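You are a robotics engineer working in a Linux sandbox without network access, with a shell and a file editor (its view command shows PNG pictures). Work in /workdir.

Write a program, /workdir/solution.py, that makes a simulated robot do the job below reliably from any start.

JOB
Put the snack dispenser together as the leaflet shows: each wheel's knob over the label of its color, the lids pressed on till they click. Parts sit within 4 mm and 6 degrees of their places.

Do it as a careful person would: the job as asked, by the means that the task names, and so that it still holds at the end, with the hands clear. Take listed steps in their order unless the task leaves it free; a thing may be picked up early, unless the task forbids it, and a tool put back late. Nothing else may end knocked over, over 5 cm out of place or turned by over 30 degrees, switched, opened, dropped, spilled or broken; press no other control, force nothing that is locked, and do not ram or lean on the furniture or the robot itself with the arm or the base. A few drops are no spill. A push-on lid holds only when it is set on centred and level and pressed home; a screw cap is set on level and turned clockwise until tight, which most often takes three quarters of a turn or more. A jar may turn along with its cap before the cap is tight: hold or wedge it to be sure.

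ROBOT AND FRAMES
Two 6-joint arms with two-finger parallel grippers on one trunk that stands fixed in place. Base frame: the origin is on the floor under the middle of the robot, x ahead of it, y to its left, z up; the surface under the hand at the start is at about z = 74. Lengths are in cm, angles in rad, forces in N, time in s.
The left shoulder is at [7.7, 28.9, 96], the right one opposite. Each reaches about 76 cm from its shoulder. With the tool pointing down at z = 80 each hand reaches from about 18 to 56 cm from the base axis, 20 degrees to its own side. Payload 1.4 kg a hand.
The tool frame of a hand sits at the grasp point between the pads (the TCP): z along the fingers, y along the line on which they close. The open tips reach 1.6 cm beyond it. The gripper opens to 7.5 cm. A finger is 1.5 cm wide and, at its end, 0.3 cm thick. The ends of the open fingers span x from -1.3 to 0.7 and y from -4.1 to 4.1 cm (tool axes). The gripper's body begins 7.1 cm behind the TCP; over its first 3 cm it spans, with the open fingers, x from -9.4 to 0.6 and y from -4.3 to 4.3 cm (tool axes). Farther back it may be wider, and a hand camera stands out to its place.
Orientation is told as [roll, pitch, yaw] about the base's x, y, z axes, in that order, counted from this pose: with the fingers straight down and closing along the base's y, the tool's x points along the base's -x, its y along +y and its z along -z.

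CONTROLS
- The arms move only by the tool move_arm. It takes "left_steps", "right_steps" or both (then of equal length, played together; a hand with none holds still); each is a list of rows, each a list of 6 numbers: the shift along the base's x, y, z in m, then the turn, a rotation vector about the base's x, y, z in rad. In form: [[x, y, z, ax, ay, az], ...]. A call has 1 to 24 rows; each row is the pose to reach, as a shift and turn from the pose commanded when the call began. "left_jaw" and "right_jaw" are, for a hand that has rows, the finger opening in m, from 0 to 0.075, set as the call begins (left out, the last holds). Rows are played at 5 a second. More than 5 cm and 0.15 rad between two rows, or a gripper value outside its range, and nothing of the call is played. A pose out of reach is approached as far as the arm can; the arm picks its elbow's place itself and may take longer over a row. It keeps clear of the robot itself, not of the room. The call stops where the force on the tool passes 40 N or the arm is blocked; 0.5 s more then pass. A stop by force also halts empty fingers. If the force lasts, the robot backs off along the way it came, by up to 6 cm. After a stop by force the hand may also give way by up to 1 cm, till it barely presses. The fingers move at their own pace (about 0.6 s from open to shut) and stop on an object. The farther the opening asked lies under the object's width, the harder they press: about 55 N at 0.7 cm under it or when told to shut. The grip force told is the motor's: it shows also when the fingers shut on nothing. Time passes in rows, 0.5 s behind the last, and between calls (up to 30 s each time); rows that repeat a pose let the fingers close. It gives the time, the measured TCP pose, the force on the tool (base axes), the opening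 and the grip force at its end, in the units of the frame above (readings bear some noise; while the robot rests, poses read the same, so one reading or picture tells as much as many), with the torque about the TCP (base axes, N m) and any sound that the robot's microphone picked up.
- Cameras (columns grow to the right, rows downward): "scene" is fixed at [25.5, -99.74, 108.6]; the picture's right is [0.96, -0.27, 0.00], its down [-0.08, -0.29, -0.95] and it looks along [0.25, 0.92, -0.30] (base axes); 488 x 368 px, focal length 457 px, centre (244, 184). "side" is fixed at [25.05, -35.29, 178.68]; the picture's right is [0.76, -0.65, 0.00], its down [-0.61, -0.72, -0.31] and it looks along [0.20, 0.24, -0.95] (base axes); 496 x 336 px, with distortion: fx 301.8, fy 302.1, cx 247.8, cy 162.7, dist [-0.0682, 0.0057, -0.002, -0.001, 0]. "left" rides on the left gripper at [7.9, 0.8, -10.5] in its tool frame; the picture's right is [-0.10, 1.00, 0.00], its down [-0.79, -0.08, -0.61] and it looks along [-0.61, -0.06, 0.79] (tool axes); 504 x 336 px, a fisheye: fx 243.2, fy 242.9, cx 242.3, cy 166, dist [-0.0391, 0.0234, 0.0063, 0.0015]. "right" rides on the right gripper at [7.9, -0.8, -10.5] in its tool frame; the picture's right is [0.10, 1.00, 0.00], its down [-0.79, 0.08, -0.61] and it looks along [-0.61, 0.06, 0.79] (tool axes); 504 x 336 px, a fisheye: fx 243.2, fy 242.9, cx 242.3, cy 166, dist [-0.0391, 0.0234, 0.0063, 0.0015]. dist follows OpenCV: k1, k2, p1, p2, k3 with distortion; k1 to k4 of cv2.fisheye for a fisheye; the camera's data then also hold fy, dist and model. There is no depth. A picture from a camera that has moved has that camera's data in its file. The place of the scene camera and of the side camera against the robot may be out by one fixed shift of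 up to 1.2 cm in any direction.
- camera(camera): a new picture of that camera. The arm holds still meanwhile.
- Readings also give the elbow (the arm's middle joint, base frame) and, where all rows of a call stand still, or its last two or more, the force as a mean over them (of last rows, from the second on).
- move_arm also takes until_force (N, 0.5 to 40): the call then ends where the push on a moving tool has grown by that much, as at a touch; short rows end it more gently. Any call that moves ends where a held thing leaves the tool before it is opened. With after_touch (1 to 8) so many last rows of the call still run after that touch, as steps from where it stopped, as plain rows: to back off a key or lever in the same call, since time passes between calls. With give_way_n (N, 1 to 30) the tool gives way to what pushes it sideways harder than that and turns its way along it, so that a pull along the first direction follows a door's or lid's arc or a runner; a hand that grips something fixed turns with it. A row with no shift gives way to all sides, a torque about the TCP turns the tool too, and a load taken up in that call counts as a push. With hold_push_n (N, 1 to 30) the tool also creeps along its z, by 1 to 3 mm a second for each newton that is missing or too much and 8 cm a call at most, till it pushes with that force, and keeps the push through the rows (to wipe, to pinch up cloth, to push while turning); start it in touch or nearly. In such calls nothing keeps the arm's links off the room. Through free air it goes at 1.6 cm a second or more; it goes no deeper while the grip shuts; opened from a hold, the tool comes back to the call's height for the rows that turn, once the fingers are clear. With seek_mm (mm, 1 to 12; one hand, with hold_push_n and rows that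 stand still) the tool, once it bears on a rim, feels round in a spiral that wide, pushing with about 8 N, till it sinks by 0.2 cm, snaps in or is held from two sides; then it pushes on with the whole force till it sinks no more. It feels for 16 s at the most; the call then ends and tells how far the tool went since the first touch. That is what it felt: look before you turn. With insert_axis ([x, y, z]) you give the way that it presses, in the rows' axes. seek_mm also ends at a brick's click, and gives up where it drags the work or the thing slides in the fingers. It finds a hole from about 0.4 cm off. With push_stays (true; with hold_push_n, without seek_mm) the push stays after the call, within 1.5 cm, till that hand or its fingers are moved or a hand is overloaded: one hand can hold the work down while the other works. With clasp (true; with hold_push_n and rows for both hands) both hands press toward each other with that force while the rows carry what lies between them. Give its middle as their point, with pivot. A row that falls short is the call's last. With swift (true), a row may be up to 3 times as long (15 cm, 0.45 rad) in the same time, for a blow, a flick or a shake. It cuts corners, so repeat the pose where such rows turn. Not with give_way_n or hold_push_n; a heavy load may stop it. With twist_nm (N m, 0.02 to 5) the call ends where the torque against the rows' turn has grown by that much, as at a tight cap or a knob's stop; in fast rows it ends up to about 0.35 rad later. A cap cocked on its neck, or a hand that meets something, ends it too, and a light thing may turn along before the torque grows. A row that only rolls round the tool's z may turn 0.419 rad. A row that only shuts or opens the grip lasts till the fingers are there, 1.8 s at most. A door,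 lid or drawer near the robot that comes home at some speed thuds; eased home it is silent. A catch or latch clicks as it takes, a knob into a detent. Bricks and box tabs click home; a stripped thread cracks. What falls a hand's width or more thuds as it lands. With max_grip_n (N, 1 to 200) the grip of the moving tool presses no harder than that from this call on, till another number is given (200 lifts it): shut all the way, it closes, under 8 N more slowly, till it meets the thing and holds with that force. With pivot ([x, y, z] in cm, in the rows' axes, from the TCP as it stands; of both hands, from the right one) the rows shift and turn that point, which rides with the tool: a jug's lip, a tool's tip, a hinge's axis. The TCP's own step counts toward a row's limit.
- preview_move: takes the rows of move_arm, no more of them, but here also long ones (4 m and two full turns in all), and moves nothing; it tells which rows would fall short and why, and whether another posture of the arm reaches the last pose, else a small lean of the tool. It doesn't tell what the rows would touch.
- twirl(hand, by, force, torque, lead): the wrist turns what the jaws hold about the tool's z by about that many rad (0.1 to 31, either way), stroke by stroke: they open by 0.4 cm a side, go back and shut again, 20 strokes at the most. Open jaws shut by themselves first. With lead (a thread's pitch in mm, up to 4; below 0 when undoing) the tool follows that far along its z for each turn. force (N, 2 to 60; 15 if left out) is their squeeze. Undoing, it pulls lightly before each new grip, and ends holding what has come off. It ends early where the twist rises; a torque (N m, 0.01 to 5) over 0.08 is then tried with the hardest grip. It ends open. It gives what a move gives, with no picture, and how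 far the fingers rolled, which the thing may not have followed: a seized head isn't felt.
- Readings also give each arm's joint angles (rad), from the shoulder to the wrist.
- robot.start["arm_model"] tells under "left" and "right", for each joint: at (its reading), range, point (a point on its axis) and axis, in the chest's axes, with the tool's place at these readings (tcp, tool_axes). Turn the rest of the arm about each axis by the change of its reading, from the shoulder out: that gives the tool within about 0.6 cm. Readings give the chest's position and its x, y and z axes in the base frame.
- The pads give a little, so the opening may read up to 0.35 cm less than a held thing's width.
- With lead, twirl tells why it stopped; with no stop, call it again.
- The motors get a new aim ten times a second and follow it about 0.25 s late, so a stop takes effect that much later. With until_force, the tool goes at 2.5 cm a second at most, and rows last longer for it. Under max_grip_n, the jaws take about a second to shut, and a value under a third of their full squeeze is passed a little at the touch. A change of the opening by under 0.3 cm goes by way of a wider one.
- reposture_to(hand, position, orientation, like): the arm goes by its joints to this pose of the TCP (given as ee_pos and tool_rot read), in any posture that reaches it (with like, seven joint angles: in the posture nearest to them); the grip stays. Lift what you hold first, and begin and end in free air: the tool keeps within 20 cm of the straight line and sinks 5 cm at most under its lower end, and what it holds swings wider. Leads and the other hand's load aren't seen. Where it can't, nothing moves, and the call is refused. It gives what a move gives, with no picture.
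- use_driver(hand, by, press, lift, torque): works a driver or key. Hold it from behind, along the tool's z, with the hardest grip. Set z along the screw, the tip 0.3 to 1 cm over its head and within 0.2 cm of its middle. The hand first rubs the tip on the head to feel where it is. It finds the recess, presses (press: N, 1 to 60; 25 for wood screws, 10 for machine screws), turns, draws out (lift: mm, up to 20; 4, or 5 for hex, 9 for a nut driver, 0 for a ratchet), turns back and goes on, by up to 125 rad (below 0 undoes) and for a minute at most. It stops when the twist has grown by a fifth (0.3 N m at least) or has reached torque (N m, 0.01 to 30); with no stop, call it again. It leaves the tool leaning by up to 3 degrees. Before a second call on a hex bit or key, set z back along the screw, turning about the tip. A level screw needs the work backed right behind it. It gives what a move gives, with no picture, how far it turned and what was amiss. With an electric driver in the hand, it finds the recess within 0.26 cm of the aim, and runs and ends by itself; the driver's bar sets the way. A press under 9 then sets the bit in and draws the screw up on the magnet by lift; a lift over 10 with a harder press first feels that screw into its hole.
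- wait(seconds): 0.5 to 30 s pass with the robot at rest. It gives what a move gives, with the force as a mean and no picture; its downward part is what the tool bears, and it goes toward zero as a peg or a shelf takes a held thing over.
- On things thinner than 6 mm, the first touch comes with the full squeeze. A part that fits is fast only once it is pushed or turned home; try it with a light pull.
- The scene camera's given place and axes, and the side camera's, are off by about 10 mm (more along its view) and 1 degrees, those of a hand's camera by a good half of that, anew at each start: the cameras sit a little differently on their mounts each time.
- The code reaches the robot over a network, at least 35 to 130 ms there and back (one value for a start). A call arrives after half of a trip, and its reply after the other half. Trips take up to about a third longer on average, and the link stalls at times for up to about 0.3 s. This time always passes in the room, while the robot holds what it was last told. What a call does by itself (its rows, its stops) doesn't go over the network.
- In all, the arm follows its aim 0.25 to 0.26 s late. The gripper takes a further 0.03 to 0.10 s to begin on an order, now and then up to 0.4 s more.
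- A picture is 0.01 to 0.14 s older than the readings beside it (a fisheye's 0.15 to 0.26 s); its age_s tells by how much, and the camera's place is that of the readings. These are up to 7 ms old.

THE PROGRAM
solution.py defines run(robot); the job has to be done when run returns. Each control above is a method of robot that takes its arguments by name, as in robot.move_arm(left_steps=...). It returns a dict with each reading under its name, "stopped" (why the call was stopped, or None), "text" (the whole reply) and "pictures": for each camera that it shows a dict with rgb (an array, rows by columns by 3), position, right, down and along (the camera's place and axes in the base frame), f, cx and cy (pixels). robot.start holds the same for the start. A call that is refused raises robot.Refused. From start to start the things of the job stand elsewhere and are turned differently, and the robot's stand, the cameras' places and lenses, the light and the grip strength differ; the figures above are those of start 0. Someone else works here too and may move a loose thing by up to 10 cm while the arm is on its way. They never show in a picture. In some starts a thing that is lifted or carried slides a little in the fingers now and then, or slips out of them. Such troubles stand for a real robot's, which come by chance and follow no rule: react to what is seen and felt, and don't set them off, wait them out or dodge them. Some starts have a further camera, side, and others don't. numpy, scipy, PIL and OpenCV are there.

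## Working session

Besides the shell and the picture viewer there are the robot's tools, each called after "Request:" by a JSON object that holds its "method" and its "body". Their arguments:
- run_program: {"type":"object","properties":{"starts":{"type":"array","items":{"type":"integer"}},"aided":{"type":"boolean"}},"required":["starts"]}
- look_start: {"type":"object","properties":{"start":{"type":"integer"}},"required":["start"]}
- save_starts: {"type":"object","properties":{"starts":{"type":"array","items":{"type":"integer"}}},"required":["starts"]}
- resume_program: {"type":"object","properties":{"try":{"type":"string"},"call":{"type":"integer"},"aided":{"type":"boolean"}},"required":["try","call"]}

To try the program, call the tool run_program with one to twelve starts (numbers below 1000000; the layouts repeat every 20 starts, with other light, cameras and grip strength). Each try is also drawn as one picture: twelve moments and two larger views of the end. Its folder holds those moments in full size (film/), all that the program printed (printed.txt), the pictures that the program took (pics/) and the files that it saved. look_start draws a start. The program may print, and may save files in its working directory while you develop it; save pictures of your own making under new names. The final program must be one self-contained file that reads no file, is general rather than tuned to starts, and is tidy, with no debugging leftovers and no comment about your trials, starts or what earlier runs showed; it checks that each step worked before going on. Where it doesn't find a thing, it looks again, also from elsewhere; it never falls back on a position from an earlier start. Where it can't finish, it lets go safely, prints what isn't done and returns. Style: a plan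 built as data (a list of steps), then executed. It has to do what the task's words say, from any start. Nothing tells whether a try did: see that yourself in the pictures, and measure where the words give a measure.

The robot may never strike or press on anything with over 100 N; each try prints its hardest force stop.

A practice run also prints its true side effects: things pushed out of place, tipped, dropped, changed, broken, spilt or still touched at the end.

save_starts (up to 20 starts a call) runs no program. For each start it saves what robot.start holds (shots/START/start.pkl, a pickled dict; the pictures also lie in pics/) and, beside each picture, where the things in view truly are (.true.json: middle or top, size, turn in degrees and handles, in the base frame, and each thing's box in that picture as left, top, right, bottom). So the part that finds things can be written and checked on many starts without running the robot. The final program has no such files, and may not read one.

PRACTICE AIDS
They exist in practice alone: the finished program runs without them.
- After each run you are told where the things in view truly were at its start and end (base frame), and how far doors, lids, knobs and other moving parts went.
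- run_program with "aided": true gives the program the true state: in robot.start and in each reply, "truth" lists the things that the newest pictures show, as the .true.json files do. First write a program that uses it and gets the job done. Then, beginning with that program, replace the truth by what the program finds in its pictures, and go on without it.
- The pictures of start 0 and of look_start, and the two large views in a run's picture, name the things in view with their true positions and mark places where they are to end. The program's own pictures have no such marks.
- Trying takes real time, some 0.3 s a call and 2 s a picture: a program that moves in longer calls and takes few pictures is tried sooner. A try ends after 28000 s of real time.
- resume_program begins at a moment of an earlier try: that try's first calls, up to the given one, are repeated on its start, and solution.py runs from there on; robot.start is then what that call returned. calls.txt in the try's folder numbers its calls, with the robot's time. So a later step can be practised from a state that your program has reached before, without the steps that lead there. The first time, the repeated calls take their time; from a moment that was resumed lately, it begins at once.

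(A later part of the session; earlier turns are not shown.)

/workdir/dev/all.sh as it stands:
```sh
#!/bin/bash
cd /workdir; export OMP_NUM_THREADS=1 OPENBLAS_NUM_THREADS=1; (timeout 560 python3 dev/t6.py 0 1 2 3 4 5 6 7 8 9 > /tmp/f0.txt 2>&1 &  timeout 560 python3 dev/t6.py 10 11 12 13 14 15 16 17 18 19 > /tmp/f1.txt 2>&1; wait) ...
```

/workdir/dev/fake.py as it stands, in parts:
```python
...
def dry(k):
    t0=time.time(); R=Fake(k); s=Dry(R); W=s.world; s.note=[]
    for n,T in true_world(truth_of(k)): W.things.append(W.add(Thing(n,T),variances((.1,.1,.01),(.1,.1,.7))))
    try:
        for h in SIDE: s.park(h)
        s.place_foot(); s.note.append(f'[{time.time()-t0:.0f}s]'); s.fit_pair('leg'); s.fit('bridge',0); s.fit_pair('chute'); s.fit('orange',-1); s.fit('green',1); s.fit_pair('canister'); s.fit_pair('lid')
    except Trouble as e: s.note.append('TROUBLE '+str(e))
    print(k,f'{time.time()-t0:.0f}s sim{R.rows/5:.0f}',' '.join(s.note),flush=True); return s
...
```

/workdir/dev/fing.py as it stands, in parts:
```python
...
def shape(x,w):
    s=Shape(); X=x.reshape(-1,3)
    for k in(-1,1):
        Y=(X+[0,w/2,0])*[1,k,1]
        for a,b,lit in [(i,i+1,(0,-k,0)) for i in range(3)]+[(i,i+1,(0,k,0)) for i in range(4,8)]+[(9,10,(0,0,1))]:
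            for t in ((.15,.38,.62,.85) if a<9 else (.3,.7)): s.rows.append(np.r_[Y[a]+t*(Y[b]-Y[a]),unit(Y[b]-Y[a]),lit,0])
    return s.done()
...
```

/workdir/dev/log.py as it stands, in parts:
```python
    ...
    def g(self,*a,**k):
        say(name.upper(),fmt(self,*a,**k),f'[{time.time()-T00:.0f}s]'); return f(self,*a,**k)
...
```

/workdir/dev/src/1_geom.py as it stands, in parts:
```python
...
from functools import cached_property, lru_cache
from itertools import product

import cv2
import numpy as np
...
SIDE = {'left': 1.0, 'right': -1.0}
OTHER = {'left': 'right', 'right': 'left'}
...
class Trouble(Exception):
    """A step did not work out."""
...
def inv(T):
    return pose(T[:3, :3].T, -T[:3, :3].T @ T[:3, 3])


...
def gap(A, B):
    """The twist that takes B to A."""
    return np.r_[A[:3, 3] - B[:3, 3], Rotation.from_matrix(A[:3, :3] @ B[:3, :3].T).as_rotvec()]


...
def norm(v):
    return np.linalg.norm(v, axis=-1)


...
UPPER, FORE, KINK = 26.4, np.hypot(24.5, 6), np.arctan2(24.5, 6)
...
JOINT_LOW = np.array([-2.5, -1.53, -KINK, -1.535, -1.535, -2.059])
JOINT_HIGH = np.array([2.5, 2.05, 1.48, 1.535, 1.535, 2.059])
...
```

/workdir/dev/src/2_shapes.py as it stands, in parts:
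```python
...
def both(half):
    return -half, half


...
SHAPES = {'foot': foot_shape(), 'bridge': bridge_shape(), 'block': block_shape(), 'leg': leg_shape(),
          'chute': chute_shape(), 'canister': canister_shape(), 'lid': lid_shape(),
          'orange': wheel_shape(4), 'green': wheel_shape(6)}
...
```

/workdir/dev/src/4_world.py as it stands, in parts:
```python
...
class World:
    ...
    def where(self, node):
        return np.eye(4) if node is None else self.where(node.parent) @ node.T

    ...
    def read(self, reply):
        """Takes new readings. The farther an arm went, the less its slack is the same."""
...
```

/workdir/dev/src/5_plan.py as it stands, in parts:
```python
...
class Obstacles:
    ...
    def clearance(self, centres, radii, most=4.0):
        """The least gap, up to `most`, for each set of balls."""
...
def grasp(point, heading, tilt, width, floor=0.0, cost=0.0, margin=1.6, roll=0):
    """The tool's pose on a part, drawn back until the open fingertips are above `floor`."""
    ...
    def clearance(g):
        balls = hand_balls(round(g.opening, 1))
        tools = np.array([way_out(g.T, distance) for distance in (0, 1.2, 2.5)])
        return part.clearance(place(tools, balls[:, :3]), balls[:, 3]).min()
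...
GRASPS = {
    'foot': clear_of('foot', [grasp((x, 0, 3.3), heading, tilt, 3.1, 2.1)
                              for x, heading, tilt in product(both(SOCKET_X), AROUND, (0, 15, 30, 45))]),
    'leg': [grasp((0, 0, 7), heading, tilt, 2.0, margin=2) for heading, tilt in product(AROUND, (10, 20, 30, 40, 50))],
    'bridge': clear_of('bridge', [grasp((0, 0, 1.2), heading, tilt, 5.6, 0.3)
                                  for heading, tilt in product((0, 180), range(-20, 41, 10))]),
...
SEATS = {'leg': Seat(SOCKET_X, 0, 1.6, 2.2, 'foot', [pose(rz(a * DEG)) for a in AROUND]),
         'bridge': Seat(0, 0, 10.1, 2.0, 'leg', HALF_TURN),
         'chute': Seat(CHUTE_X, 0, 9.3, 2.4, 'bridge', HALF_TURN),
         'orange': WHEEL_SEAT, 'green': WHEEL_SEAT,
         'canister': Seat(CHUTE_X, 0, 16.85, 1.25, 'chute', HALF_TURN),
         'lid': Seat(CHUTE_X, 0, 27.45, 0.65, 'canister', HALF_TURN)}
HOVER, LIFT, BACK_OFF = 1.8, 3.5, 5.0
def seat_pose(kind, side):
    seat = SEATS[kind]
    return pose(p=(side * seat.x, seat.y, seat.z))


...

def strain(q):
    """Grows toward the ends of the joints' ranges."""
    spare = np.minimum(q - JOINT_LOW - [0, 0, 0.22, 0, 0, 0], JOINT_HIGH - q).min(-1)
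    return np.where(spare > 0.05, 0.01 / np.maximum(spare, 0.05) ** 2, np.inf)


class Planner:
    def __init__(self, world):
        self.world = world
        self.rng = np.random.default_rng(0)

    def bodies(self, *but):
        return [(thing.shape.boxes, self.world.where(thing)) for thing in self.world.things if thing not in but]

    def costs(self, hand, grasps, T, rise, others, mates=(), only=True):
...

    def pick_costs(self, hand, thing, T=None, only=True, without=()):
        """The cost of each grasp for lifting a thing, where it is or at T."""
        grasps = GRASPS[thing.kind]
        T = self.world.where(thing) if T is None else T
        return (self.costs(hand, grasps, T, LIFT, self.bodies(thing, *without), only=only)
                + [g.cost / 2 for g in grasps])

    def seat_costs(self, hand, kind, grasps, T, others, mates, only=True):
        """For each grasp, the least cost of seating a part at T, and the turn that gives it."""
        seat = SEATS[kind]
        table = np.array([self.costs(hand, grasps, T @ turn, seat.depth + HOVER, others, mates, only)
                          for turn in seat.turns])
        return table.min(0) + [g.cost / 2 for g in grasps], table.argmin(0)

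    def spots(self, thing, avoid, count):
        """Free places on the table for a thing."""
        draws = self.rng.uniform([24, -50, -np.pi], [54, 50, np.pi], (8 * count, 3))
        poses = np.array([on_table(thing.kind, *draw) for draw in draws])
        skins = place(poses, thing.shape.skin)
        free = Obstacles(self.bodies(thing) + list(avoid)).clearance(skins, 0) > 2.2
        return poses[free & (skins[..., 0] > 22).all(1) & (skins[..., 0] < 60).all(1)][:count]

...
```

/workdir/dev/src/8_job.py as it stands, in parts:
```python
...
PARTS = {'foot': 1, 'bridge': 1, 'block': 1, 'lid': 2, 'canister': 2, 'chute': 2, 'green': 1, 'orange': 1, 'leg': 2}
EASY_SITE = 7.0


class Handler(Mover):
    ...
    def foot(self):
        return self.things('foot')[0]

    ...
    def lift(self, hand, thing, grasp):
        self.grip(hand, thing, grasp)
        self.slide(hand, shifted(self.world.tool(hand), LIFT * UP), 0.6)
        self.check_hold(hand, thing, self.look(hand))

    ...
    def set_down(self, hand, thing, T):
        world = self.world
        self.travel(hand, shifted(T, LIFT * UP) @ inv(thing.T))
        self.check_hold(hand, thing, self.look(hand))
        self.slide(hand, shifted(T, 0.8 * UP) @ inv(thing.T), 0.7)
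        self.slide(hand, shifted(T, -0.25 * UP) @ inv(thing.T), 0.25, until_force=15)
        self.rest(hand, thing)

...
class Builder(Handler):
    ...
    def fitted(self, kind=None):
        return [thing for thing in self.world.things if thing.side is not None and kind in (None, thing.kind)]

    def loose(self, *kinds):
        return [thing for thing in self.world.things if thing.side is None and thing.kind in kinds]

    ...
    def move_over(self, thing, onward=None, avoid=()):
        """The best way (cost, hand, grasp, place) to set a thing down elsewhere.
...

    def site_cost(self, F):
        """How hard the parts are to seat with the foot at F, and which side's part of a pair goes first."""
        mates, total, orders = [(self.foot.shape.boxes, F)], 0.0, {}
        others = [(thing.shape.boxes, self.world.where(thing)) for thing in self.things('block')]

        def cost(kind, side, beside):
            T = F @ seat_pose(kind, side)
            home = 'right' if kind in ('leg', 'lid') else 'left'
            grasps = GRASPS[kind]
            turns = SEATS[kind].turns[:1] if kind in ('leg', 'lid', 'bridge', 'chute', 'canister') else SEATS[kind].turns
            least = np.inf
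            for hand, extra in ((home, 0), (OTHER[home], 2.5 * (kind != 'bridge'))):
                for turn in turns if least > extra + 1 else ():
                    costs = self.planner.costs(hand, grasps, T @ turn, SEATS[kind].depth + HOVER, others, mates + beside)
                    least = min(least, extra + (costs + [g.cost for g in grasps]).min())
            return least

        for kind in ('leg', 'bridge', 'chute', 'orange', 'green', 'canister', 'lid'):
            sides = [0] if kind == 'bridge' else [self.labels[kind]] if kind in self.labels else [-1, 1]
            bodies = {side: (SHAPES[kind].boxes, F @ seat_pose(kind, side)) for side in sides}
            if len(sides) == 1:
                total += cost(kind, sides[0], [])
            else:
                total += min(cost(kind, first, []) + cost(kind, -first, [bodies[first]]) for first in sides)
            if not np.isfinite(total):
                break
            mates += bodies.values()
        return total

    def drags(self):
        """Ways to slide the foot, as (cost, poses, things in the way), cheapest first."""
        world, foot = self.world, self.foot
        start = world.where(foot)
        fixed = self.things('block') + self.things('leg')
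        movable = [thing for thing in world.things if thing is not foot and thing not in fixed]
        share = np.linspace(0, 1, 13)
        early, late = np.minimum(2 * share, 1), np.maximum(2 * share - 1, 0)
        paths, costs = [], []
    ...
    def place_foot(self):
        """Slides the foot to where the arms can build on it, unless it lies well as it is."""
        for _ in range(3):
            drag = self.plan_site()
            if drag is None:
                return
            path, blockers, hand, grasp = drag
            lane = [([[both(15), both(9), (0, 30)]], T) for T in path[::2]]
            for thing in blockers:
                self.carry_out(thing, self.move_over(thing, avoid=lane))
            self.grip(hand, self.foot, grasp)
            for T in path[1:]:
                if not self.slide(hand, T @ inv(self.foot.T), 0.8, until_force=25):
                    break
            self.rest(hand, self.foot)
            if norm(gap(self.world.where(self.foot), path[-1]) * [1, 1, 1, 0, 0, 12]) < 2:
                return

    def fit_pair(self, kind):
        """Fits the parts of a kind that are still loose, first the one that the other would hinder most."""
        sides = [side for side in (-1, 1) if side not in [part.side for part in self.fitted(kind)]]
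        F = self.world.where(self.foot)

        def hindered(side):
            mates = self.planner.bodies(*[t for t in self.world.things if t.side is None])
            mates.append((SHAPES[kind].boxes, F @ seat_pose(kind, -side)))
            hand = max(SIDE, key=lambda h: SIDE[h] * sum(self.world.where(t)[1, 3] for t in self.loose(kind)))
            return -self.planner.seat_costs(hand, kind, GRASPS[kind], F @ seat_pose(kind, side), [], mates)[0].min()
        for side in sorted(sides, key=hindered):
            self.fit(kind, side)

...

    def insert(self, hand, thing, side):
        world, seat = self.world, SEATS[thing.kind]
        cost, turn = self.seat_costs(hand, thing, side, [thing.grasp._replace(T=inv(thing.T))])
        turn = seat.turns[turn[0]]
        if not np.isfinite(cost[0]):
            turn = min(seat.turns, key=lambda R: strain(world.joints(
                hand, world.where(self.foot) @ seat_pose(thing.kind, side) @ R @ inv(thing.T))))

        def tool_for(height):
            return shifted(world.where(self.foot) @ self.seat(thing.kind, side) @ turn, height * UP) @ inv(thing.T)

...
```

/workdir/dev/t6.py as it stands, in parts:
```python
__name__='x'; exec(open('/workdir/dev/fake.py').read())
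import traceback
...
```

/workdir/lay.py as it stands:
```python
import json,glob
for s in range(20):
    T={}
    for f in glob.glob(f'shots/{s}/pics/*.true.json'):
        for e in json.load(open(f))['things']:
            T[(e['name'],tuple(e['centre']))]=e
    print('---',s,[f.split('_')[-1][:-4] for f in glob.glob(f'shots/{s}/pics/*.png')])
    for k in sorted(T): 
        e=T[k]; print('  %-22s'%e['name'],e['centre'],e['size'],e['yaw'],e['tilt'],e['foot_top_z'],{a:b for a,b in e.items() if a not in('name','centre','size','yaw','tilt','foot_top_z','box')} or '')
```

```bash
cd /workdir; python3 - <<'EOF'
s=open('dev/src/5_plan.py').read()
a=s.index('def strain(q):'); b=s.index('class Planner')
s=s[:a]+'''def strain(q):
    """Grows toward the ends of the joints' ranges, and as the elbow straightens."""
    spare = np.minimum(q - JOINT_LOW, JOINT_HIGH - q).min(-1)
    bend = q[..., 2] + KINK
    return np.where((spare > 0.05) & (bend > 0.25), 0.01 / spare.clip(0.05) ** 2 + 0.1 / bend.clip(0.25) ** 3, np.inf)


'''+s[b:]
a=s.index('    def pick_costs'); b=s.index('    def seat_costs')
s=s[:a]+'''    def pick_costs(self, hand, thing, T=None, only=True, others=None):
        """The cost of each grasp for lifting a thing, where it is or at T."""
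        grasps = GRASPS[thing.kind]
        T = self.world.where(thing) if T is None else T
        others = self.bodies(thing) if others is None else others
        return self.costs(hand, grasps, T, LIFT, others, only=only) + [g.cost / 2 for g in grasps]

'''+s[b:]
s=s.replace("clearance(skins, 0) > 2.2","clearance(skins, 0) > 1.8").replace("(8 * count, 3)","(20 * count, 3)")
open('dev/src/5_plan.py','w').write(s)

s=open('dev/src/8_job.py').read()
a=s.index('    def seat_costs(self'); b=s.index('    def site_cost(self')
s=s[:a]+'''    def sides(self, kind):
        """The seats of a kind that are still empty."""
        every = [0] if kind == 'bridge' else [self.labels[kind]] if kind in self.labels else [-1, 1]
        return [side for side in every if side not in [part.side for part in self.fitted(kind)]]

    def built_before(self, kind, F):
        """The foot at F, with the parts that go on before this kind."""
        return [(self.foot.shape.boxes, F)] + [
            (SHAPES[earlier].boxes, F @ seat_pose(earlier, side)) for earlier in ORDER[:ORDER.index(kind)]
            for side in self.sides(earlier) + [part.side for part in self.fitted(earlier)]]

    def left_lying(self, thing):
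        """The other things that will still be on the table when this one is fitted."""
        later = self.loose('block', *ORDER[ORDER.index(thing.kind):])
        return [(other.shape.boxes, self.world.where(other)) for other in later if other is not thing]

    def seat_costs(self, hand, thing, side, F, grasps=None):
        mates = self.built_before(thing.kind, F)
        mates += [(part.shape.boxes, F @ part.T) for part in self.fitted(thing.kind)]
        return self.planner.seat_costs(hand, thing.kind, grasps or GRASPS[thing.kind],
                                       F @ seat_pose(thing.kind, side), self.left_lying(thing), mates)

    def onward(self, thing, F, sides=None):
        """Each hand's grasp costs for seating a thing."""
        return {hand: np.min([self.seat_costs(hand, thing, side, F)[0] for side in sides or self.sides(thing.kind)], 0)
                for hand in SIDE}

    def direct(self, thing, onward, others=None, T=None):
        """The best single grasp from the table to the seat."""
        costs = {hand: onward[hand] + self.planner.pick_costs(hand, thing, T, np.isfinite(onward[hand]), others)
                 for hand in SIDE}
        hand = min(SIDE, key=lambda h: costs[h].min())
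        return Move(costs[hand].min(), thing, hand, GRASPS[thing.kind][costs[hand].argmin()], None)

    def aside(self, thing, F, sides=None, avoid=()):
        """The best way to set a thing down where it can later be taken to its seat, with the foot at F."""
        planner, best = self.planner, Move(np.inf, thing, None, None, None)
        picks = {hand: planner.pick_costs(hand, thing) for hand in SIDE}
        if not np.isfinite(list(picks.values())).any():
            return best
        onward, here = self.onward(thing, F, sides), self.world.where(thing)
        later = self.built_before(thing.kind, F) + self.left_lying(thing)
        site = [([[both(15), both(9), (0, 30)]], F)]
        for k, T in enumerate(planner.spots(thing, site + list(avoid), 900)):
            if k > 200 and best.cost < 12:
                break
            cost = norm(gap(T, here)[:3]) / 40 + min(self.direct(thing, onward, later, T).cost,
                                                     20 + norm((T - F)[:3, 3]) / 5)
            for hand in SIDE:
                puts = cost + picks[hand] + planner.pick_costs(hand, thing, T, cost + picks[hand] < best.cost)
                if puts.min() < best.cost:
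                    best = Move(puts.min(), thing, hand, GRASPS[thing.kind][puts.argmin()], T)
        return best

    def make_room(self, things):
        """Moves away one thing that keeps the hands from one of these."""
        F = self.world.where(self.foot)
        for thing, other in product(things, self.loose(*ORDER[1:])):
            if other is not thing and norm((thing.T - other.T)[:3, 3]) < 25 and any(np.isfinite(
                    self.planner.pick_costs(hand, thing, others=self.planner.bodies(thing, other))).any() for hand in SIDE):
                move = self.aside(other, F, avoid=[([[both(14), both(14), (0, 30)]], thing.T)])
                if np.isfinite(move.cost):
                    return self.carry_out(move)
        raise Trouble('no way to get at the %s' % things[0].kind)

    def carry_out(self, move):
        if not np.isfinite(move.cost):
            return self.make_room([move.thing])
        self.lift(move.hand, move.thing, move.grasp)
        self.set_down(move.hand, move.thing, move.to)

    def gather(self):
        """Fetches the parts that the hands could not get at once the dispenser stands before them."""
        F = self.world.where(self.foot)
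        for thing in sorted(self.loose(*ORDER[2:]), key=lambda t: t.T[0, 3]):
            later = self.built_before(ORDER[min(ORDER.index(thing.kind) + 1, len(ORDER) - 1)], F) + self.left_lying(thing)
            now, then = [min(self.planner.pick_costs(hand, thing, others=others).min() for hand in SIDE)
                         for others in (None, later)]
            if then > now + 2:
                self.carry_out(self.aside(thing, F))

'''+s[b:]
a=s.index('    def site_cost(self'); b=s.index('    def drags(self')
s=s[:a]+'''    def site_cost(self, F):
        """How hard the parts are to seat with the foot at F."""
        others = [(thing.shape.boxes, self.world.where(thing)) for thing in self.things('block')]

        def cost(kind, side, beside=()):
            mates = self.built_before(kind, F) + [(SHAPES[kind].boxes, F @ seat_pose(kind, s)) for s in beside]
            near = max(SIDE, key=lambda h: SIDE[h] * sum(self.world.where(t)[1, 3] for t in self.things(kind)))
            seat, least = SEATS[kind], np.inf
            for hand, extra in ((near, 0), (OTHER[near], 3)):
                for turn in seat.turns if kind in self.labels else seat.turns[:1]:
                    if least > extra + 1:
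                        costs = self.planner.costs(hand, GRASPS[kind], F @ seat_pose(kind, side) @ turn,
                                                   seat.depth + HOVER, others, mates)
                        least = min(least, extra + (costs + [g.cost for g in GRASPS[kind]]).min())
            return least

        total = 0.0
        for kind in ORDER[::-1]:
            sides = self.sides(kind)
            if np.isfinite(total):
                total += (cost(kind, sides[0]) if len(sides) == 1 else
                          min(cost(kind, first) + cost(kind, -first, [first]) for first in sides))
        return total

'''+s[b:]
s=s.replace("self.carry_out(thing, self.move_over(thing, avoid=lane))","self.carry_out(self.aside(thing, path[-1], avoid=lane))")
a=s.index('    def fit_pair(self'); b=s.index('    def insert(self')
s=s[:a]+'''    def next_side(self, kind):
        """Of two empty seats, the one that a part in the other would hinder most."""
        F = self.world.where(self.foot)
        hand = max(SIDE, key=lambda h: SIDE[h] * sum(self.world.where(t)[1, 3] for t in self.loose(kind)))

        def hindered(side):
            mates = self.built_before(kind, F) + [(SHAPES[kind].boxes, F @ seat_pose(kind, -side))]
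            return self.planner.seat_costs(hand, kind, GRASPS[kind], F @ seat_pose(kind, side), [], mates)[0].min()
        return max(self.sides(kind), key=hindered)

    def fit(self, kind):
        """Puts a loose part into its seat, by way of the table if one grasp will not do."""
        side = self.next_side(kind)
        for _ in range(4):
            F, things = self.world.where(self.foot), self.loose(kind)
            move = min([self.direct(thing, self.onward(thing, F, [side])) for thing in things], key=COST)
            if move.cost > 6 and kind != 'leg':
                detour = min([self.aside(thing, F, [side]) for thing in things], key=COST)
                if detour.cost + 2 < move.cost:
                    self.carry_out(detour)
                    continue
            if np.isfinite(move.cost):
                self.lift(move.hand, move.thing, move.grasp)
                return self.insert(move.hand, move.thing, side)
            self.make_room(things)
        raise Trouble('no way to bring the %s to its place' % kind)

'''+s[b:]
s=s.replace("self.seat_costs(hand, thing, side, [thing.grasp._replace(T=inv(thing.T))])","self.seat_costs(hand, thing, side, world.where(self.foot), [thing.grasp._replace(T=inv(thing.T))])")
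s=s.replace("EASY_SITE = 7.0\n","ORDER = list(SEATS)\nEASY_SITE = 7.5\nMove = namedtuple('Move', 'cost thing hand grasp to')\nCOST = attrgetter('cost')\n")
open('dev/src/8_job.py','w').write(s)
s=open('dev/src/1_geom.py').read().replace("from itertools import product\n","from itertools import product\nfrom operator import attrgetter\n")
open('dev/src/1_geom.py','w').write(s)
s=open('dev/fake.py').read()
a=s.index("s.fit_pair('leg')"); b=s.index("    except Trouble as e: s.note")
s=s[:a]+"s.gather(); s.note.append('|'); [s.fit(k) for k in ORDER for _ in range(PARTS[k])]\n"+s[b:]
open('dev/fake.py','w').write(s)
EOF
dev/all.sh; python3 lay.py | awk '/--- 6/,/--- 7/' | grep -E "wheel|canister  |foot"
```

```text
0 17s sim491 briR10>T fooR15>(42,-3,-100) [6s] | legR30 legR20 briR20 chuL40 canL20>T chuL40 oraL0>T oraL37 greL12>T greL39 canL50 canL69p>T canL50 lidR40 lidR30
1 17s sim464 briR30>T fooR15>(42,-6,-101) [7s] | legR30 legR20 briR40 chuL20>T chuL50 chuL40 oraL37 greL39>T greR44 canL60 canR45p>T canR30 lidR40 lidR30
2 8s sim388 fooR15>(45,-3,-75) [3s] | legR30 legR20 briR30 chuL40 chuL50 oraL19>T oraL37 greR45 canL50 canL40 lidR40 lidR40
3 6s sim379 fooL30>(45,0,-83) [3s] | legR30 legR20 briR30 chuL40 chuL20 oraL25 greL39 canL50 canL40 lidR40 lidR40
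['lift', 'grip', 'grip', 'travel'] left held None ends [4.   2.47] [[27.0, 48.0, 100.0], [33.0, -16.0, 81.0]] [[0.7, 0.0, 0.1, 1.2, -0.0, 0.1], [-0.9, 1.0, -0.5, 0.8, -0.7, 1.2]]
4 11s sim360 fooL15>(48,6,-180) [1s] | legL40 legR30 briR30 chuL40 chuL30 oraL10 greL37>T greL12 canL50 canL40 lidR10>T lidL40 TROUBLE no free way for the left arm
5 7s sim394 [1s] | legR30 legR20 briR30 chuL40 chuL20 oraL32>T oraR45 greL0>T greL37 canL50 canL50 lidR40 lidR40
6 13s sim466 briR20>T fooL30>(42,0,155) [5s] | legR40 legR30 briR20 chuL30 chuL20 canL30>T oraL47p>T oraL0 greL25 canL40 canL60>T canL30 lidR40 lidR40
7 9s sim435 briR20>T fooR30>(42,-0,-177) [5s] | legR30 legR30 briR20 chuL40 chuL30 oraL30>T oraL39 greL38 canL40 canL45p lidR40 lidR40
8 7s sim392 fooL15>(45,0,105) [3s] | legR30 legR20 briR30 chuL40 chuL20 oraL49>T oraL12 greL25 canL50 canL50 lidR40 lidR40
['dry', 'fit', 'insert', 'travel'] left held lid ends [2.6  1.85] [[38.0, -20.0, 80.0], [34.0, 10.0, 107.0]] [[-1.0, 1.1, -0.8, 0.7, -0.1, 0.2], [-0.6, 0.0, -0.1, 1.2, -0.2, 0.5]]
9 16s sim406 briL20>T fooR30>(36,6,-61) [5s] | legL50 legR30 briL20 chuL20 chuL20 oraL0 greL0 canL60 canL45p>T canL30 lidL30 TROUBLE no free way for the left arm
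10 8s sim407 fooL15>(48,0,136) [4s] | legR30 legR30 briL30 chuL30 chuL20 oraL27>T oraL0 greL0 canL50 canL40 lidR40 lidR40
11 18s sim514 briR20>T fooR30>(42,-3,-61) [7s] chuR50>T | legR30 legR30 briR20 chuR20 chuL40>T chuL20 oraL0 greL12>T greL0 canL40 canL45p>T canL30 lidR40 lidR40
12 7s sim401 [2s] greR37>T | legR30 legR20 briR40 chuR70 chuL30 oraL29>T oraL37 greR37 canL60 canL40 lidR40 lidR40
13 12s sim426 canL20>T fooL15>(45,0,-95) [8s] | legR40 legR20 briR30 chuL30 chuL30 oraL32 greL12>T greL37 canL60 canL45p lidR40 lidR40
14 12s sim423 fooR30>(45,-6,-64) [5s] | legR30 legR20 briR20 chuL10>T chuL40 chuL30 oraL38 greL15>T greR44 canL50 canL50 lidR40 lidR40
15 6s sim406 fooR15>(45,-0,98) [1s] | legR30 legR20 briR30 chuL40 chuL30 oraL15>T oraL12 greL15>T greL0 canL55p canL62p lidR40 lidR40
16 6s sim383 fooL15>(45,-3,-67) [3s] | legR30 legR20 briL30 chuL40 chuL20 oraL0 greL27 canL50 canL60 lidR40 lidR40
17 11s sim400 [6s] | legR30 legR20 briR30 chuL50 chuL70>T chuR20 oraL16 greL37>T greR37 canL60 canL55p lidR40 lidR40
18 10s sim412 briR20>T fooR30>(39,3,-61) [6s] | legR30 legR20 briR20 chuL30 chuL20 oraL0 greL37>T greL0 canL40 canL30 lidR40 lidR40
19 8s sim404 briL40>T fooR30>(45,-0,-59) [5s] | legR30 legR30 briL40 chuL40 chuL20 oraL39 greL0 canL50 canL30 lidR40 lidR40
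  clear canister         [57.6, 29.8, 79.6] [8.4, 5.8, 11.2] 59.0 0 [74.0, 85.2] 
  clear canister         [69.5, 13.4, 79.6] [8.4, 5.8, 11.2] -161.0 0 [74.0, 85.2] 
  dispenser foot         [58.9, -8.6, 75.9] [26.0, 13.0, 3.8] 155.0 0 [74.0, 77.8] 
  green paddle wheel     [49.8, 16.4, 75.9] [4.2, 7.5, 3.8] 86.0 0 [74.0, 77.8] 
  orange paddle wheel    [73.2, 29.0, 75.6] [3.2, 7.5, 3.2] -169.0 0 [74.0, 77.2] 
```

```bash
cd /workdir; ls; ls dev dev/src runs; wc -l dev/src/*.py dev/*.py; cat dev/mk.sh; cat dev/src/1_geom.py dev/src/2_shapes.py
```

```text
dev
km.py
lay.py
pics
runs
shots
solution.py
start0
v
dev:
P.pkl
all.sh
am.py
am2.py
ba.py
base0.py
cams.pkl
crop.py
ex1.py
ex2.py
ex3.py
ex4.py
fake.py
fing.py
lib.py
log.py
mk.sh
sh.py
src
t1.py
t2.py
t3.py
t4.py
t5.py
t6.py
tools.py
vis0.py
x1.py
x2.py

dev/src:
1_geom.py
2_shapes.py
3_vision.py
4_world.py
5_plan.py
6_move.py
8_job.py

runs:
002_start5
003_start3
004_start10
004_start5
005_start5
006_start0
006_start1
006_start11
006_start12
006_start14
006_start15
006_start16
006_start18
006_start2
006_start4
006_start6
006_start8
007_start5
008_start5
   164 dev/src/1_geom.py
   247 dev/src/2_shapes.py
   142 dev/src/3_vision.py
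   208 dev/src/4_world.py
   280 dev/src/5_plan.py
    72 dev/src/6_move.py
   381 dev/src/8_job.py
    37 dev/am.py
    23 dev/am2.py
    61 dev/ba.py
    86 dev/base0.py
    13 dev/crop.py
    13 dev/ex1.py
    22 dev/ex2.py
    17 dev/ex3.py
    19 dev/ex4.py
    44 dev/fake.py
    40 dev/fing.py
     3 dev/lib.py
    40 dev/log.py
     9 dev/sh.py
     9 dev/t1.py
     8 dev/t2.py
    14 dev/t3.py
    15 dev/t4.py
    18 dev/t5.py
     9 dev/t6.py
    23 dev/tools.py
   182 dev/vis0.py
    51 dev/x1.py
    17 dev/x2.py
  2267 total
#!/bin/bash
cd /workdir/dev; cat src/[1-9]*.py tools.py log.py "$@" > ../solution.py
"""Assembles the snack dispenser.

The hand cameras fit edge models of the parts. A Kalman filter keeps the parts'
poses together with each arm's errors. Lengths are in cm, angles in rad.
"""
from collections import namedtuple
from functools import cached_property, lru_cache
from itertools import product
from operator import attrgetter

import cv2
import numpy as np
from scipy.linalg import block_diag
from scipy.spatial import ConvexHull
from scipy.spatial.transform import Rotation

TABLE = 74.0
SIDE = {'left': 1.0, 'right': -1.0}
OTHER = {'left': 'right', 'right': 'left'}
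DEG = np.pi / 180
UP = np.array([0.0, 0.0, 1.0])


class Trouble(Exception):
    """A step did not work out."""


# ------------------------------------------------------------------ geometry

def rot(vector):
    return cv2.Rodrigues(np.asarray(vector, float))[0]


def rx(angle):
    return rot([angle, 0, 0])


def ry(angle):
    return rot([0, angle, 0])


def rz(angle):
    return rot([0, 0, angle])


def pose(R=None, p=(0, 0, 0)):
    T = np.eye(4)
    if R is not None:
        T[:3, :3] = R
    T[:3, 3] = p
    return T


def inv(T):
    return pose(T[:3, :3].T, -T[:3, :3].T @ T[:3, 3])


def place(T, points):
    """Points moved by a pose, or by each of a stack of poses."""
    return np.asarray(points, float) @ np.swapaxes(T[..., :3, :3], -1, -2) + T[..., None, :3, 3]


def shifted(T, shift):
    out = T.copy()
    out[..., :3, 3] += shift
    return out


def twist(T, step):
    """T shifted by step[:3] and turned about its own origin by step[3:]."""
    return pose(rot(step[3:]) @ T[:3, :3], T[:3, 3] + step[:3])


def gap(A, B):
    """The twist that takes B to A."""
    return np.r_[A[:3, 3] - B[:3, 3], Rotation.from_matrix(A[:3, :3] @ B[:3, :3].T).as_rotvec()]


def lever(arm):
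    """Carries a twist over to a point that lies `arm` away."""
    A = np.eye(6)
    A[:3, 3:] = np.cross(arm, np.eye(3))
    return A


def unit(v):
    return v / (np.linalg.norm(v, axis=-1, keepdims=True) + 1e-12)


def norm(v):
    return np.linalg.norm(v, axis=-1)


def yaw_of(T):
    return np.arctan2(T[1, 0], T[0, 0])


def wrap(angle):
    return (angle + np.pi) % (2 * np.pi) - np.pi


# ---------------------------------------------------------------- kinematics

DOWN = np.diag([-1.0, 1.0, -1.0])
FLANGE = np.array([[0.0, 0, 1], [0, 1, 0], [-1, 0, 0]])
UPPER, FORE, KINK = 26.4, np.hypot(24.5, 6), np.arctan2(24.5, 6)
WRIST, HAND = 7.4, np.array([16.63, 0, -4.4])
JOINT_LOW = np.array([-2.5, -1.53, -KINK, -1.535, -1.535, -2.059])
JOINT_HIGH = np.array([2.5, 2.05, 1.48, 1.535, 1.535, 2.059])


def shoulder(hand):
    return np.array([6.0, 30.0 * SIDE[hand], 96.0])


def skeleton(hand, q):
    """Elbow and both wrist joints for: base yaw, shoulder, elbow, wrist pitch, wrist yaw, roll."""
    angles = np.cumsum(q[..., 1:4], -1) + [0, KINK, np.pi / 2]
    out = 2 + np.cumsum([UPPER, FORE, WRIST] * np.sin(angles), -1)
    up = np.cumsum([UPPER, FORE, WRIST] * np.cos(angles), -1)
    return shoulder(hand) + np.stack([out * np.cos(q[..., :1]), out * np.sin(q[..., :1]), up], -1)


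def forward(hand, q):
    """Tool pose for joint angles, or for rows of them."""
    arm = Rotation.from_euler('ZY', np.stack([q[..., 0], q[..., 1:4].sum(-1)], -1))
    R = (arm * Rotation.from_euler('ZX', q[..., 4:])).as_matrix()
    T = np.zeros(q.shape[:-1] + (4, 4))
    T[..., :3, :3], T[..., :3, 3], T[..., 3, 3] = R @ FLANGE, skeleton(hand, q)[..., 2, :] + R @ HAND, 1
    return T


def sag_torques(q):
    """What gravity puts on shoulder, elbow and wrist pitch, in N m."""
    wrist = 0.6 * np.cos(q[..., 1:4].sum(-1))
    elbow = 4.9 * np.cos(q[..., 1] + q[..., 2] - 0.24) + wrist
    return np.stack([8.4 * np.sin(q[..., 1]) + elbow, elbow, wrist], -1)


def inverse(hand, T):
    """Joint angles for a pose or a stack of poses; the elbow is straight where out of reach."""
    R = T[..., :3, :3] @ FLANGE.T
    w = T[..., :3, 3] - R @ HAND - shoulder(hand)
    yaw = np.arctan2(w[..., 1], w[..., 0])
    c, s = np.cos(yaw)[..., None], np.sin(yaw)[..., None]
    out, across = c * R[..., 0, :] + s * R[..., 1, :], c * R[..., 1, :] - s * R[..., 0, :]
    pitch = np.arctan2(-R[..., 2, 0], out[..., 0])
    r = np.hypot(w[..., 0], w[..., 1]) - 2 - WRIST * np.cos(pitch)
    h = w[..., 2] + WRIST * np.sin(pitch)
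    bend = np.arccos(np.clip((r * r + h * h - UPPER ** 2 - FORE ** 2) / (2 * UPPER * FORE), -1, 1))
    lean = np.arctan2(r, h) - np.arctan2(FORE * np.sin(bend), UPPER + FORE * np.cos(bend))
    return np.stack([yaw, lean, bend - KINK, pitch - lean - bend + KINK,
                     np.arcsin(np.clip(across[..., 0], -1, 1)),
                     np.arctan2(-across[..., 2], across[..., 1])], -1)


def tool_pose(point, heading, tilt, roll=0.0):
    """Fingers down, leant by `tilt` so that they point toward `heading`."""
    return pose(rz(heading) @ ry(-tilt) @ DOWN @ rz(roll), point)


def read_pose(reply, hand):
    R = Rotation.from_euler('xyz', reply[hand + '_tool_rot']).as_matrix()
    return pose(R @ DOWN, reply[hand + '_ee_pos'])


# -------------------------------------------------------------------- shapes

class Shape:
    """Edges to look for, convex solids that hide edges, and boxes to keep clear of.

    An edge's `lit` points to the side of it that is usually the brighter one.
    """
    SPACING = 0.35

    def __init__(self):
        self.frame = np.eye(4)
        self.rows, self.solids = [], []

    def line(self, a, b, lit=(0, 0, 0), radius=0.0):
        a, b = place(self.frame, [a, b])
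        length = norm(b - a)
        n = max(1, int((length - 0.3) / self.SPACING))
        for t in 0.5 + (np.arange(n) - (n - 1) / 2) / n * max(length - 0.3, 0) / length:
            self.rows.append(np.r_[a + t * (b - a), (b - a) / length, self.frame[:3, :3] @ lit, radius])

    def arc(self, centre, r, lit=0, start=0.0, sweep=2 * np.pi):
        n = int(max(12 * sweep / (2 * np.pi), r * sweep / self.SPACING))
        R = self.frame[:3, :3]
        for angle in start + (np.arange(n) + 0.5) / n * sweep:
            u = np.array([np.cos(angle), np.sin(angle), 0])
            self.rows.append(np.r_[place(self.frame, [centre + r * u])[0], R @ np.cross(UP, u), R @ u * lit, 0])

    def rect(self, centre, hx, hy, lit=0, r=0.0):
        for k, (a, b) in enumerate([(hx, hy), (hy, hx)] * 2):
            R = rz(k * np.pi / 2)
            self.line(centre + R @ [a, r - b, 0], centre + R @ [a, b - r, 0], R[:, 0] * lit)
            if r:
                self.arc(centre + R @ [a - r, b - r, 0], r, lit, k * np.pi / 2, np.pi / 2)

    def posts(self, hx, hy, low, high):
        for x, y in product((-hx, hx), (-hy, hy)):
            self.line((x, y, low), (x, y, high))

    def rod(self, x, r, low, high):
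        for side in (-r, r):
            self.line((x, 0, low), (x, 0, high), radius=side)
        self.hull([(x + r * np.cos(a), r * np.sin(a), z) for a in np.arange(8) * np.pi / 4 for z in (low, high)])

    def hull(self, points):
        planes = ConvexHull(place(self.frame, points)).equations
        self.solids.append(planes[np.unique(planes.round(4), axis=0, return_index=True)[1]])

    def block(self, xs, ys, zs):
        self.hull(list(product(xs, ys, zs)))

    def slab(self, hx, hy, r, height):
        self.hull([(i * (hx - a), j * (hy - b), z) for i, j in product((-1, 1), repeat=2)
                   for a, b in ((0, 0.8 * r), (0.8 * r, 0)) for z in (0, height)])

    def finish(self, *boxes):
        """Each box is given by its lowest and highest x, y and z."""
        rows = np.array(self.rows)
        self.points, self.ways, self.lit, self.radius = rows[:, :3], rows[:, 3:6], rows[:, 6:9], rows[:, 9]
        most = max([len(planes) for planes in self.solids] + [1])
        self.planes = np.array([np.vstack([planes] + [planes[:1]] * (most - len(planes)))
                                for planes in self.solids]).reshape(-1, most, 4)
        self.boxes = np.array(boxes, float).reshape(-1, 3, 2)
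        self.skin = np.vstack([np.zeros((0, 3))] + [box_skin(box) for box in self.boxes])
        return self


def box_skin(box):
    grid = np.array(list(product(*[np.linspace(a, b, 2 + int((b - a) / 2.2)) for a, b in box])))
    return grid[np.isclose(grid[:, :, None], box).any((1, 2))]


def both(half):
    return -half, half


SOCKET_X, CHUTE_X = 10.8, 4.7
LABEL_Y, LABEL_Z = -4.76, 1.68


def foot_shape():
    s = Shape()
    s.slab(12.94, 6.42, 1.6, 1.68)
    s.rect((0, 0, 1.68), 12.91, 6.39, 1, 1.6)
    s.rect((0, 0, 0.18), 12.94, 6.42, 1, 1.6)
    for k in (-1, 1):
        s.rod(k * SOCKET_X, 1.54, 1.68, 3.8)
        s.arc((k * SOCKET_X, 0, 3.8), 1.54)
        s.arc((k * SOCKET_X, 0, 3.8), 1.02, 1)
        s.arc((k * SOCKET_X, 0, 1.68), 1.54, 1)
        s.rect((k * CHUTE_X, LABEL_Y, LABEL_Z), 4.035, 1.24, -1)
    return s.finish([both(13), both(6.5), (0, 1.8)],
                    *[[(x - 1.5, x + 1.5), both(1.5), (1.8, 3.8)] for x in both(SOCKET_X)])


def bridge_shape():
    s = Shape()
    s.slab(12.47, 2.8, 0.9, 1.6)
    s.rect((0, 0, 0.06), 12.46, 2.78, 0, 0.9)
    s.rect((0, 0, 1.6), 12.5, 2.82, 0, 0.9)
    for k in (-1, 1):
        s.arc((k * SOCKET_X, 0, 1.6), 0.62, 1)
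        s.rect((k * CHUTE_X, 0, 1.6), 2.25, 1.85, 1)
    return s.finish([both(12.5), both(2.8), (0, 1.6)])


def block_shape():
    s = Shape()
    s.block(both(6.5), both(2.8), (0, 2.6))
    s.posts(6.5, 2.8, 0, 2.6)
    for z in (0.13, 2.6):
        s.rect((0, 0, z), 6.5, 2.8)
    return s.finish([both(6.5), both(2.8), (0, 2.6)])


def leg_shape():
    s = Shape()
    s.rod(0, 0.98, 0, 8.5)
    s.rod(0, 0.58, 8.5, 10.3)
    for z, r in ((0, 0.98), (8.52, 0.98), (10.48, 0.47)):
        s.arc((0, 0, z), r)
    return s.finish([both(1), both(1), (0, 8.5)], [both(0.6), both(0.6), (8.5, 10.5)])


def chute_shape():
    s = Shape()
    hx, hy, wall, slot, low, floor, top = 2.8, 2.6, 0.31, 0.55, 2.4, 4.6, 8.8
    s.block(both(2.2), both(1.8), (0, low))
    s.block(both(hx), both(hy), (low, floor))
    s.posts(2.2, 1.8, 0, low)
    s.rect((0, 0, 0), 2.2, 1.8)
    s.posts(hx, hy, low, top)
    s.rect((0, 0, low), hx, hy)
    for i in (-1, 1):
        s.block((i * hx, i * (hx - wall)), both(hy), (floor, top))
        s.line((i * hx, -hy, top), (i * hx, hy, top), (-i, 0, 0))
        s.line((i * (hx - wall), wall - hy, top), (i * (hx - wall), hy - wall, top), (i, 0, 0))
        s.line((-slot, i * hy, floor), (slot, i * hy, floor))
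        for j in (-1, 1):
            s.block((i * slot, i * hx), (j * hy, j * (hy - wall)), (floor, top))
            for inset, lit in ((0, -j), (wall, j)):
                y = j * (hy - inset)
                s.line((i * (slot + 0.5), y, top), (i * (hx - inset), y, top), (0, lit, 0))
                s.line((i * slot, y, floor), (i * slot, y, top - 0.75))
    return s.finish([both(hx), both(hy), (low, top)], [both(2.2), both(1.8), (0, low)])


def canister_shape():
    s = Shape()
    hx, hy, wall, low, rim, top = 4.24, 2.93, 0.34, 1.29, 10.44, 11.2
    for i in (-1, 1):
        s.block((i * hx, i * (hx - wall)), both(hy), (rim, top))
        s.block(both(hx), (i * hy, i * (hy - wall)), (rim, top))
    s.rect((0, 0, top), hx, hy, -1)
    s.rect((0, 0, top), hx - wall, hy - wall, 1)
    s.rect((0, 0, rim), hx, hy)
    s.rect((0, 0, rim), hx - wall, hy - wall)
    s.posts(4.2, 2.9, low, rim)
    s.rect((0, 0, low), 4.2, 2.9)
    s.rect((0, 0, 0.08), 2.45, 2.23)
    s.rect((0, 0, 1.49), 2.17, 1.96)
    return s.finish([both(4.2), both(2.9), (low, 6)], [both(2.45), both(2.25), (0, low)],
                    *[[(x - 0.15, x + 0.15), both(2.9), (6, top)] for x in both(4.07)],
                    *[[both(4.2), (y - 0.15, y + 0.15), (6, top)] for y in both(2.77)])


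def lid_shape():
    s = Shape()
    s.block(both(4.33), both(3.02), (0.64, 0.97))
    s.block(both(3.8), both(2.41), (0, 0.64))
    s.rect((0, 0, 0.97), 4.33, 3.02, 1)
    s.rect((0, 0, 0.64), 4.33, 3.02, 1)
    s.rect((0, 0, 0), 3.8, 2.41, 1)
    s.rod(0, 0.83, 0.97, 2.22)
    s.arc((0, 0, 2.52), 1.05, -1)
    s.arc((0, 0, 0.97), 0.83, 1)
    return s.finish([both(4.3), both(3), (0, 1)], [both(1), both(1), (1, 2.7)])


def wheel_shape(paddles):
    s = Shape()
    axle = s.frame = pose(rx(-np.pi / 2))
    s.rod(0, 1.31, -3.67, -2.4)
    s.rod(0, 0.35, -2.4, -1.19)
    s.rod(0, 0.35, 2.93, 3.8)
    for z, r in ((-3.67, 1.31), (-2.4, 1.31), (3.8, 0.35)):
        s.arc((0, 0, z), r)
    for k in range(paddles):
        s.frame = axle @ pose(rz(np.pi / 2 + np.pi * (1 + 2 * k) / paddles))
        s.block((0, 2.1), both(0.08), (-1.19, 2.93))
        s.line((2.1, 0, -1.19), (2.1, 0, 2.93))
        for z in (-1.19, 2.93):
            s.line((0.7, 0, z), (2.1, 0, z))
    return s.finish([both(1.9), (-1.2, 2.9), both(1.6)], [both(1.2), (-3.7, -2.4), both(1.2)],
                    [both(0.4), (-2.4, 3.8), both(0.4)])


SHAPES = {'foot': foot_shape(), 'bridge': bridge_shape(), 'block': block_shape(), 'leg': leg_shape(),
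          'chute': chute_shape(), 'canister': canister_shape(), 'lid': lid_shape(),
          'orange': wheel_shape(4), 'green': wheel_shape(6)}
REST_HEIGHT = {'orange': 1.58, 'green': 1.88}

FINGER_INNER = [(-0.47, 0.02, 1.5), (-1.75, 0.01, 0), (-3.27, 0.11, -1.7), (-4.9, 0.24, -3.4)]
FINGER_OUTER = [(0.64, 0.25, 1.4), (0.64, 0.51, 0), (0.64, 0.74, -1.3), (0.65, 1.31, -2.7), (0.65, 1.86, -4)]


@lru_cache(64)
def finger_outline(width):
    s = Shape()
    for k in (-1, 1):
        s.frame = pose(np.diag([1, k, 1]), (0, k * width / 2, 0))
        for outline, lit in ((FINGER_INNER, -1), (FINGER_OUTER, 1)):
            for a, b in zip(outline, outline[1:]):
                s.line(a, b, (0, lit, 0))
        for y in (0.1, 0.2):
            s.line((0.51, y - 0.05, 1.6), (0.51, y + 0.05, 1.6), (0, 0, 1))
    return s.finish()


@lru_cache(64)
def hand_solid(width):
    """What the hand hides from a camera."""
    s = Shape()
    s.line((0, 0, 0), UP)
    for k in (-1, 1):
        s.frame = pose(np.diag([1, k, 1]), (0, k * width / 2, 0))
        s.hull([(0.8, -0.15, 1.8), (-0.6, -0.15, 1.8), (0.8, 0.45, 1.8), (-0.6, 0.45, 1.8), (0.9, -0.15, -7),
                (0.9, 3.2, -7), (-8, -0.15, -7), (-8, 3.2, -7), (0.9, 2.8, -5)])
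    s.frame = np.eye(4)
    s.block((-9.5, 1.5), both(6), (-14, -6.3))
    return s.finish()


@lru_cache(64)
def hand_balls(width):
    """Balls (x, y, z, radius) that fill the hand."""
    balls = []
    for z, back, thick in ((1.45, -0.7, 0.3), (0.8, -1.2, 0.4), (0, -1.9, 0.52), (-1, -2.9, 0.8),
                           (-2, -4, 1.2), (-3.4, -5.8, 1.8), (-5.4, -9.2, 2.8)):
        r = thick / 2
        for x in np.linspace(back + r, 0.7 - r, 2 + int((0.7 - back) / (1.0 + thick))):
            balls += [(x, k * (width / 2 + r), z, r) for k in (-1, 1)]
    balls += [(x, y, -7.6, 1.6) for x in (-8, -5.6, -3.2, -0.8) for y in np.linspace(-4.2, 4.2, 5)]
    balls += [(-4.4, 0, z, 3.3) for z in (-11, -14, -17)]
    balls += [(-8, 0, -9.5, 2.2), (-8.5, 0, -16.6, 3.2), (1.5, 0, -10, 1.8), (4.8, 0, -10.6, 1.6), (8.3, 0, -11.2, 2.6)]
    return np.array(balls)
```

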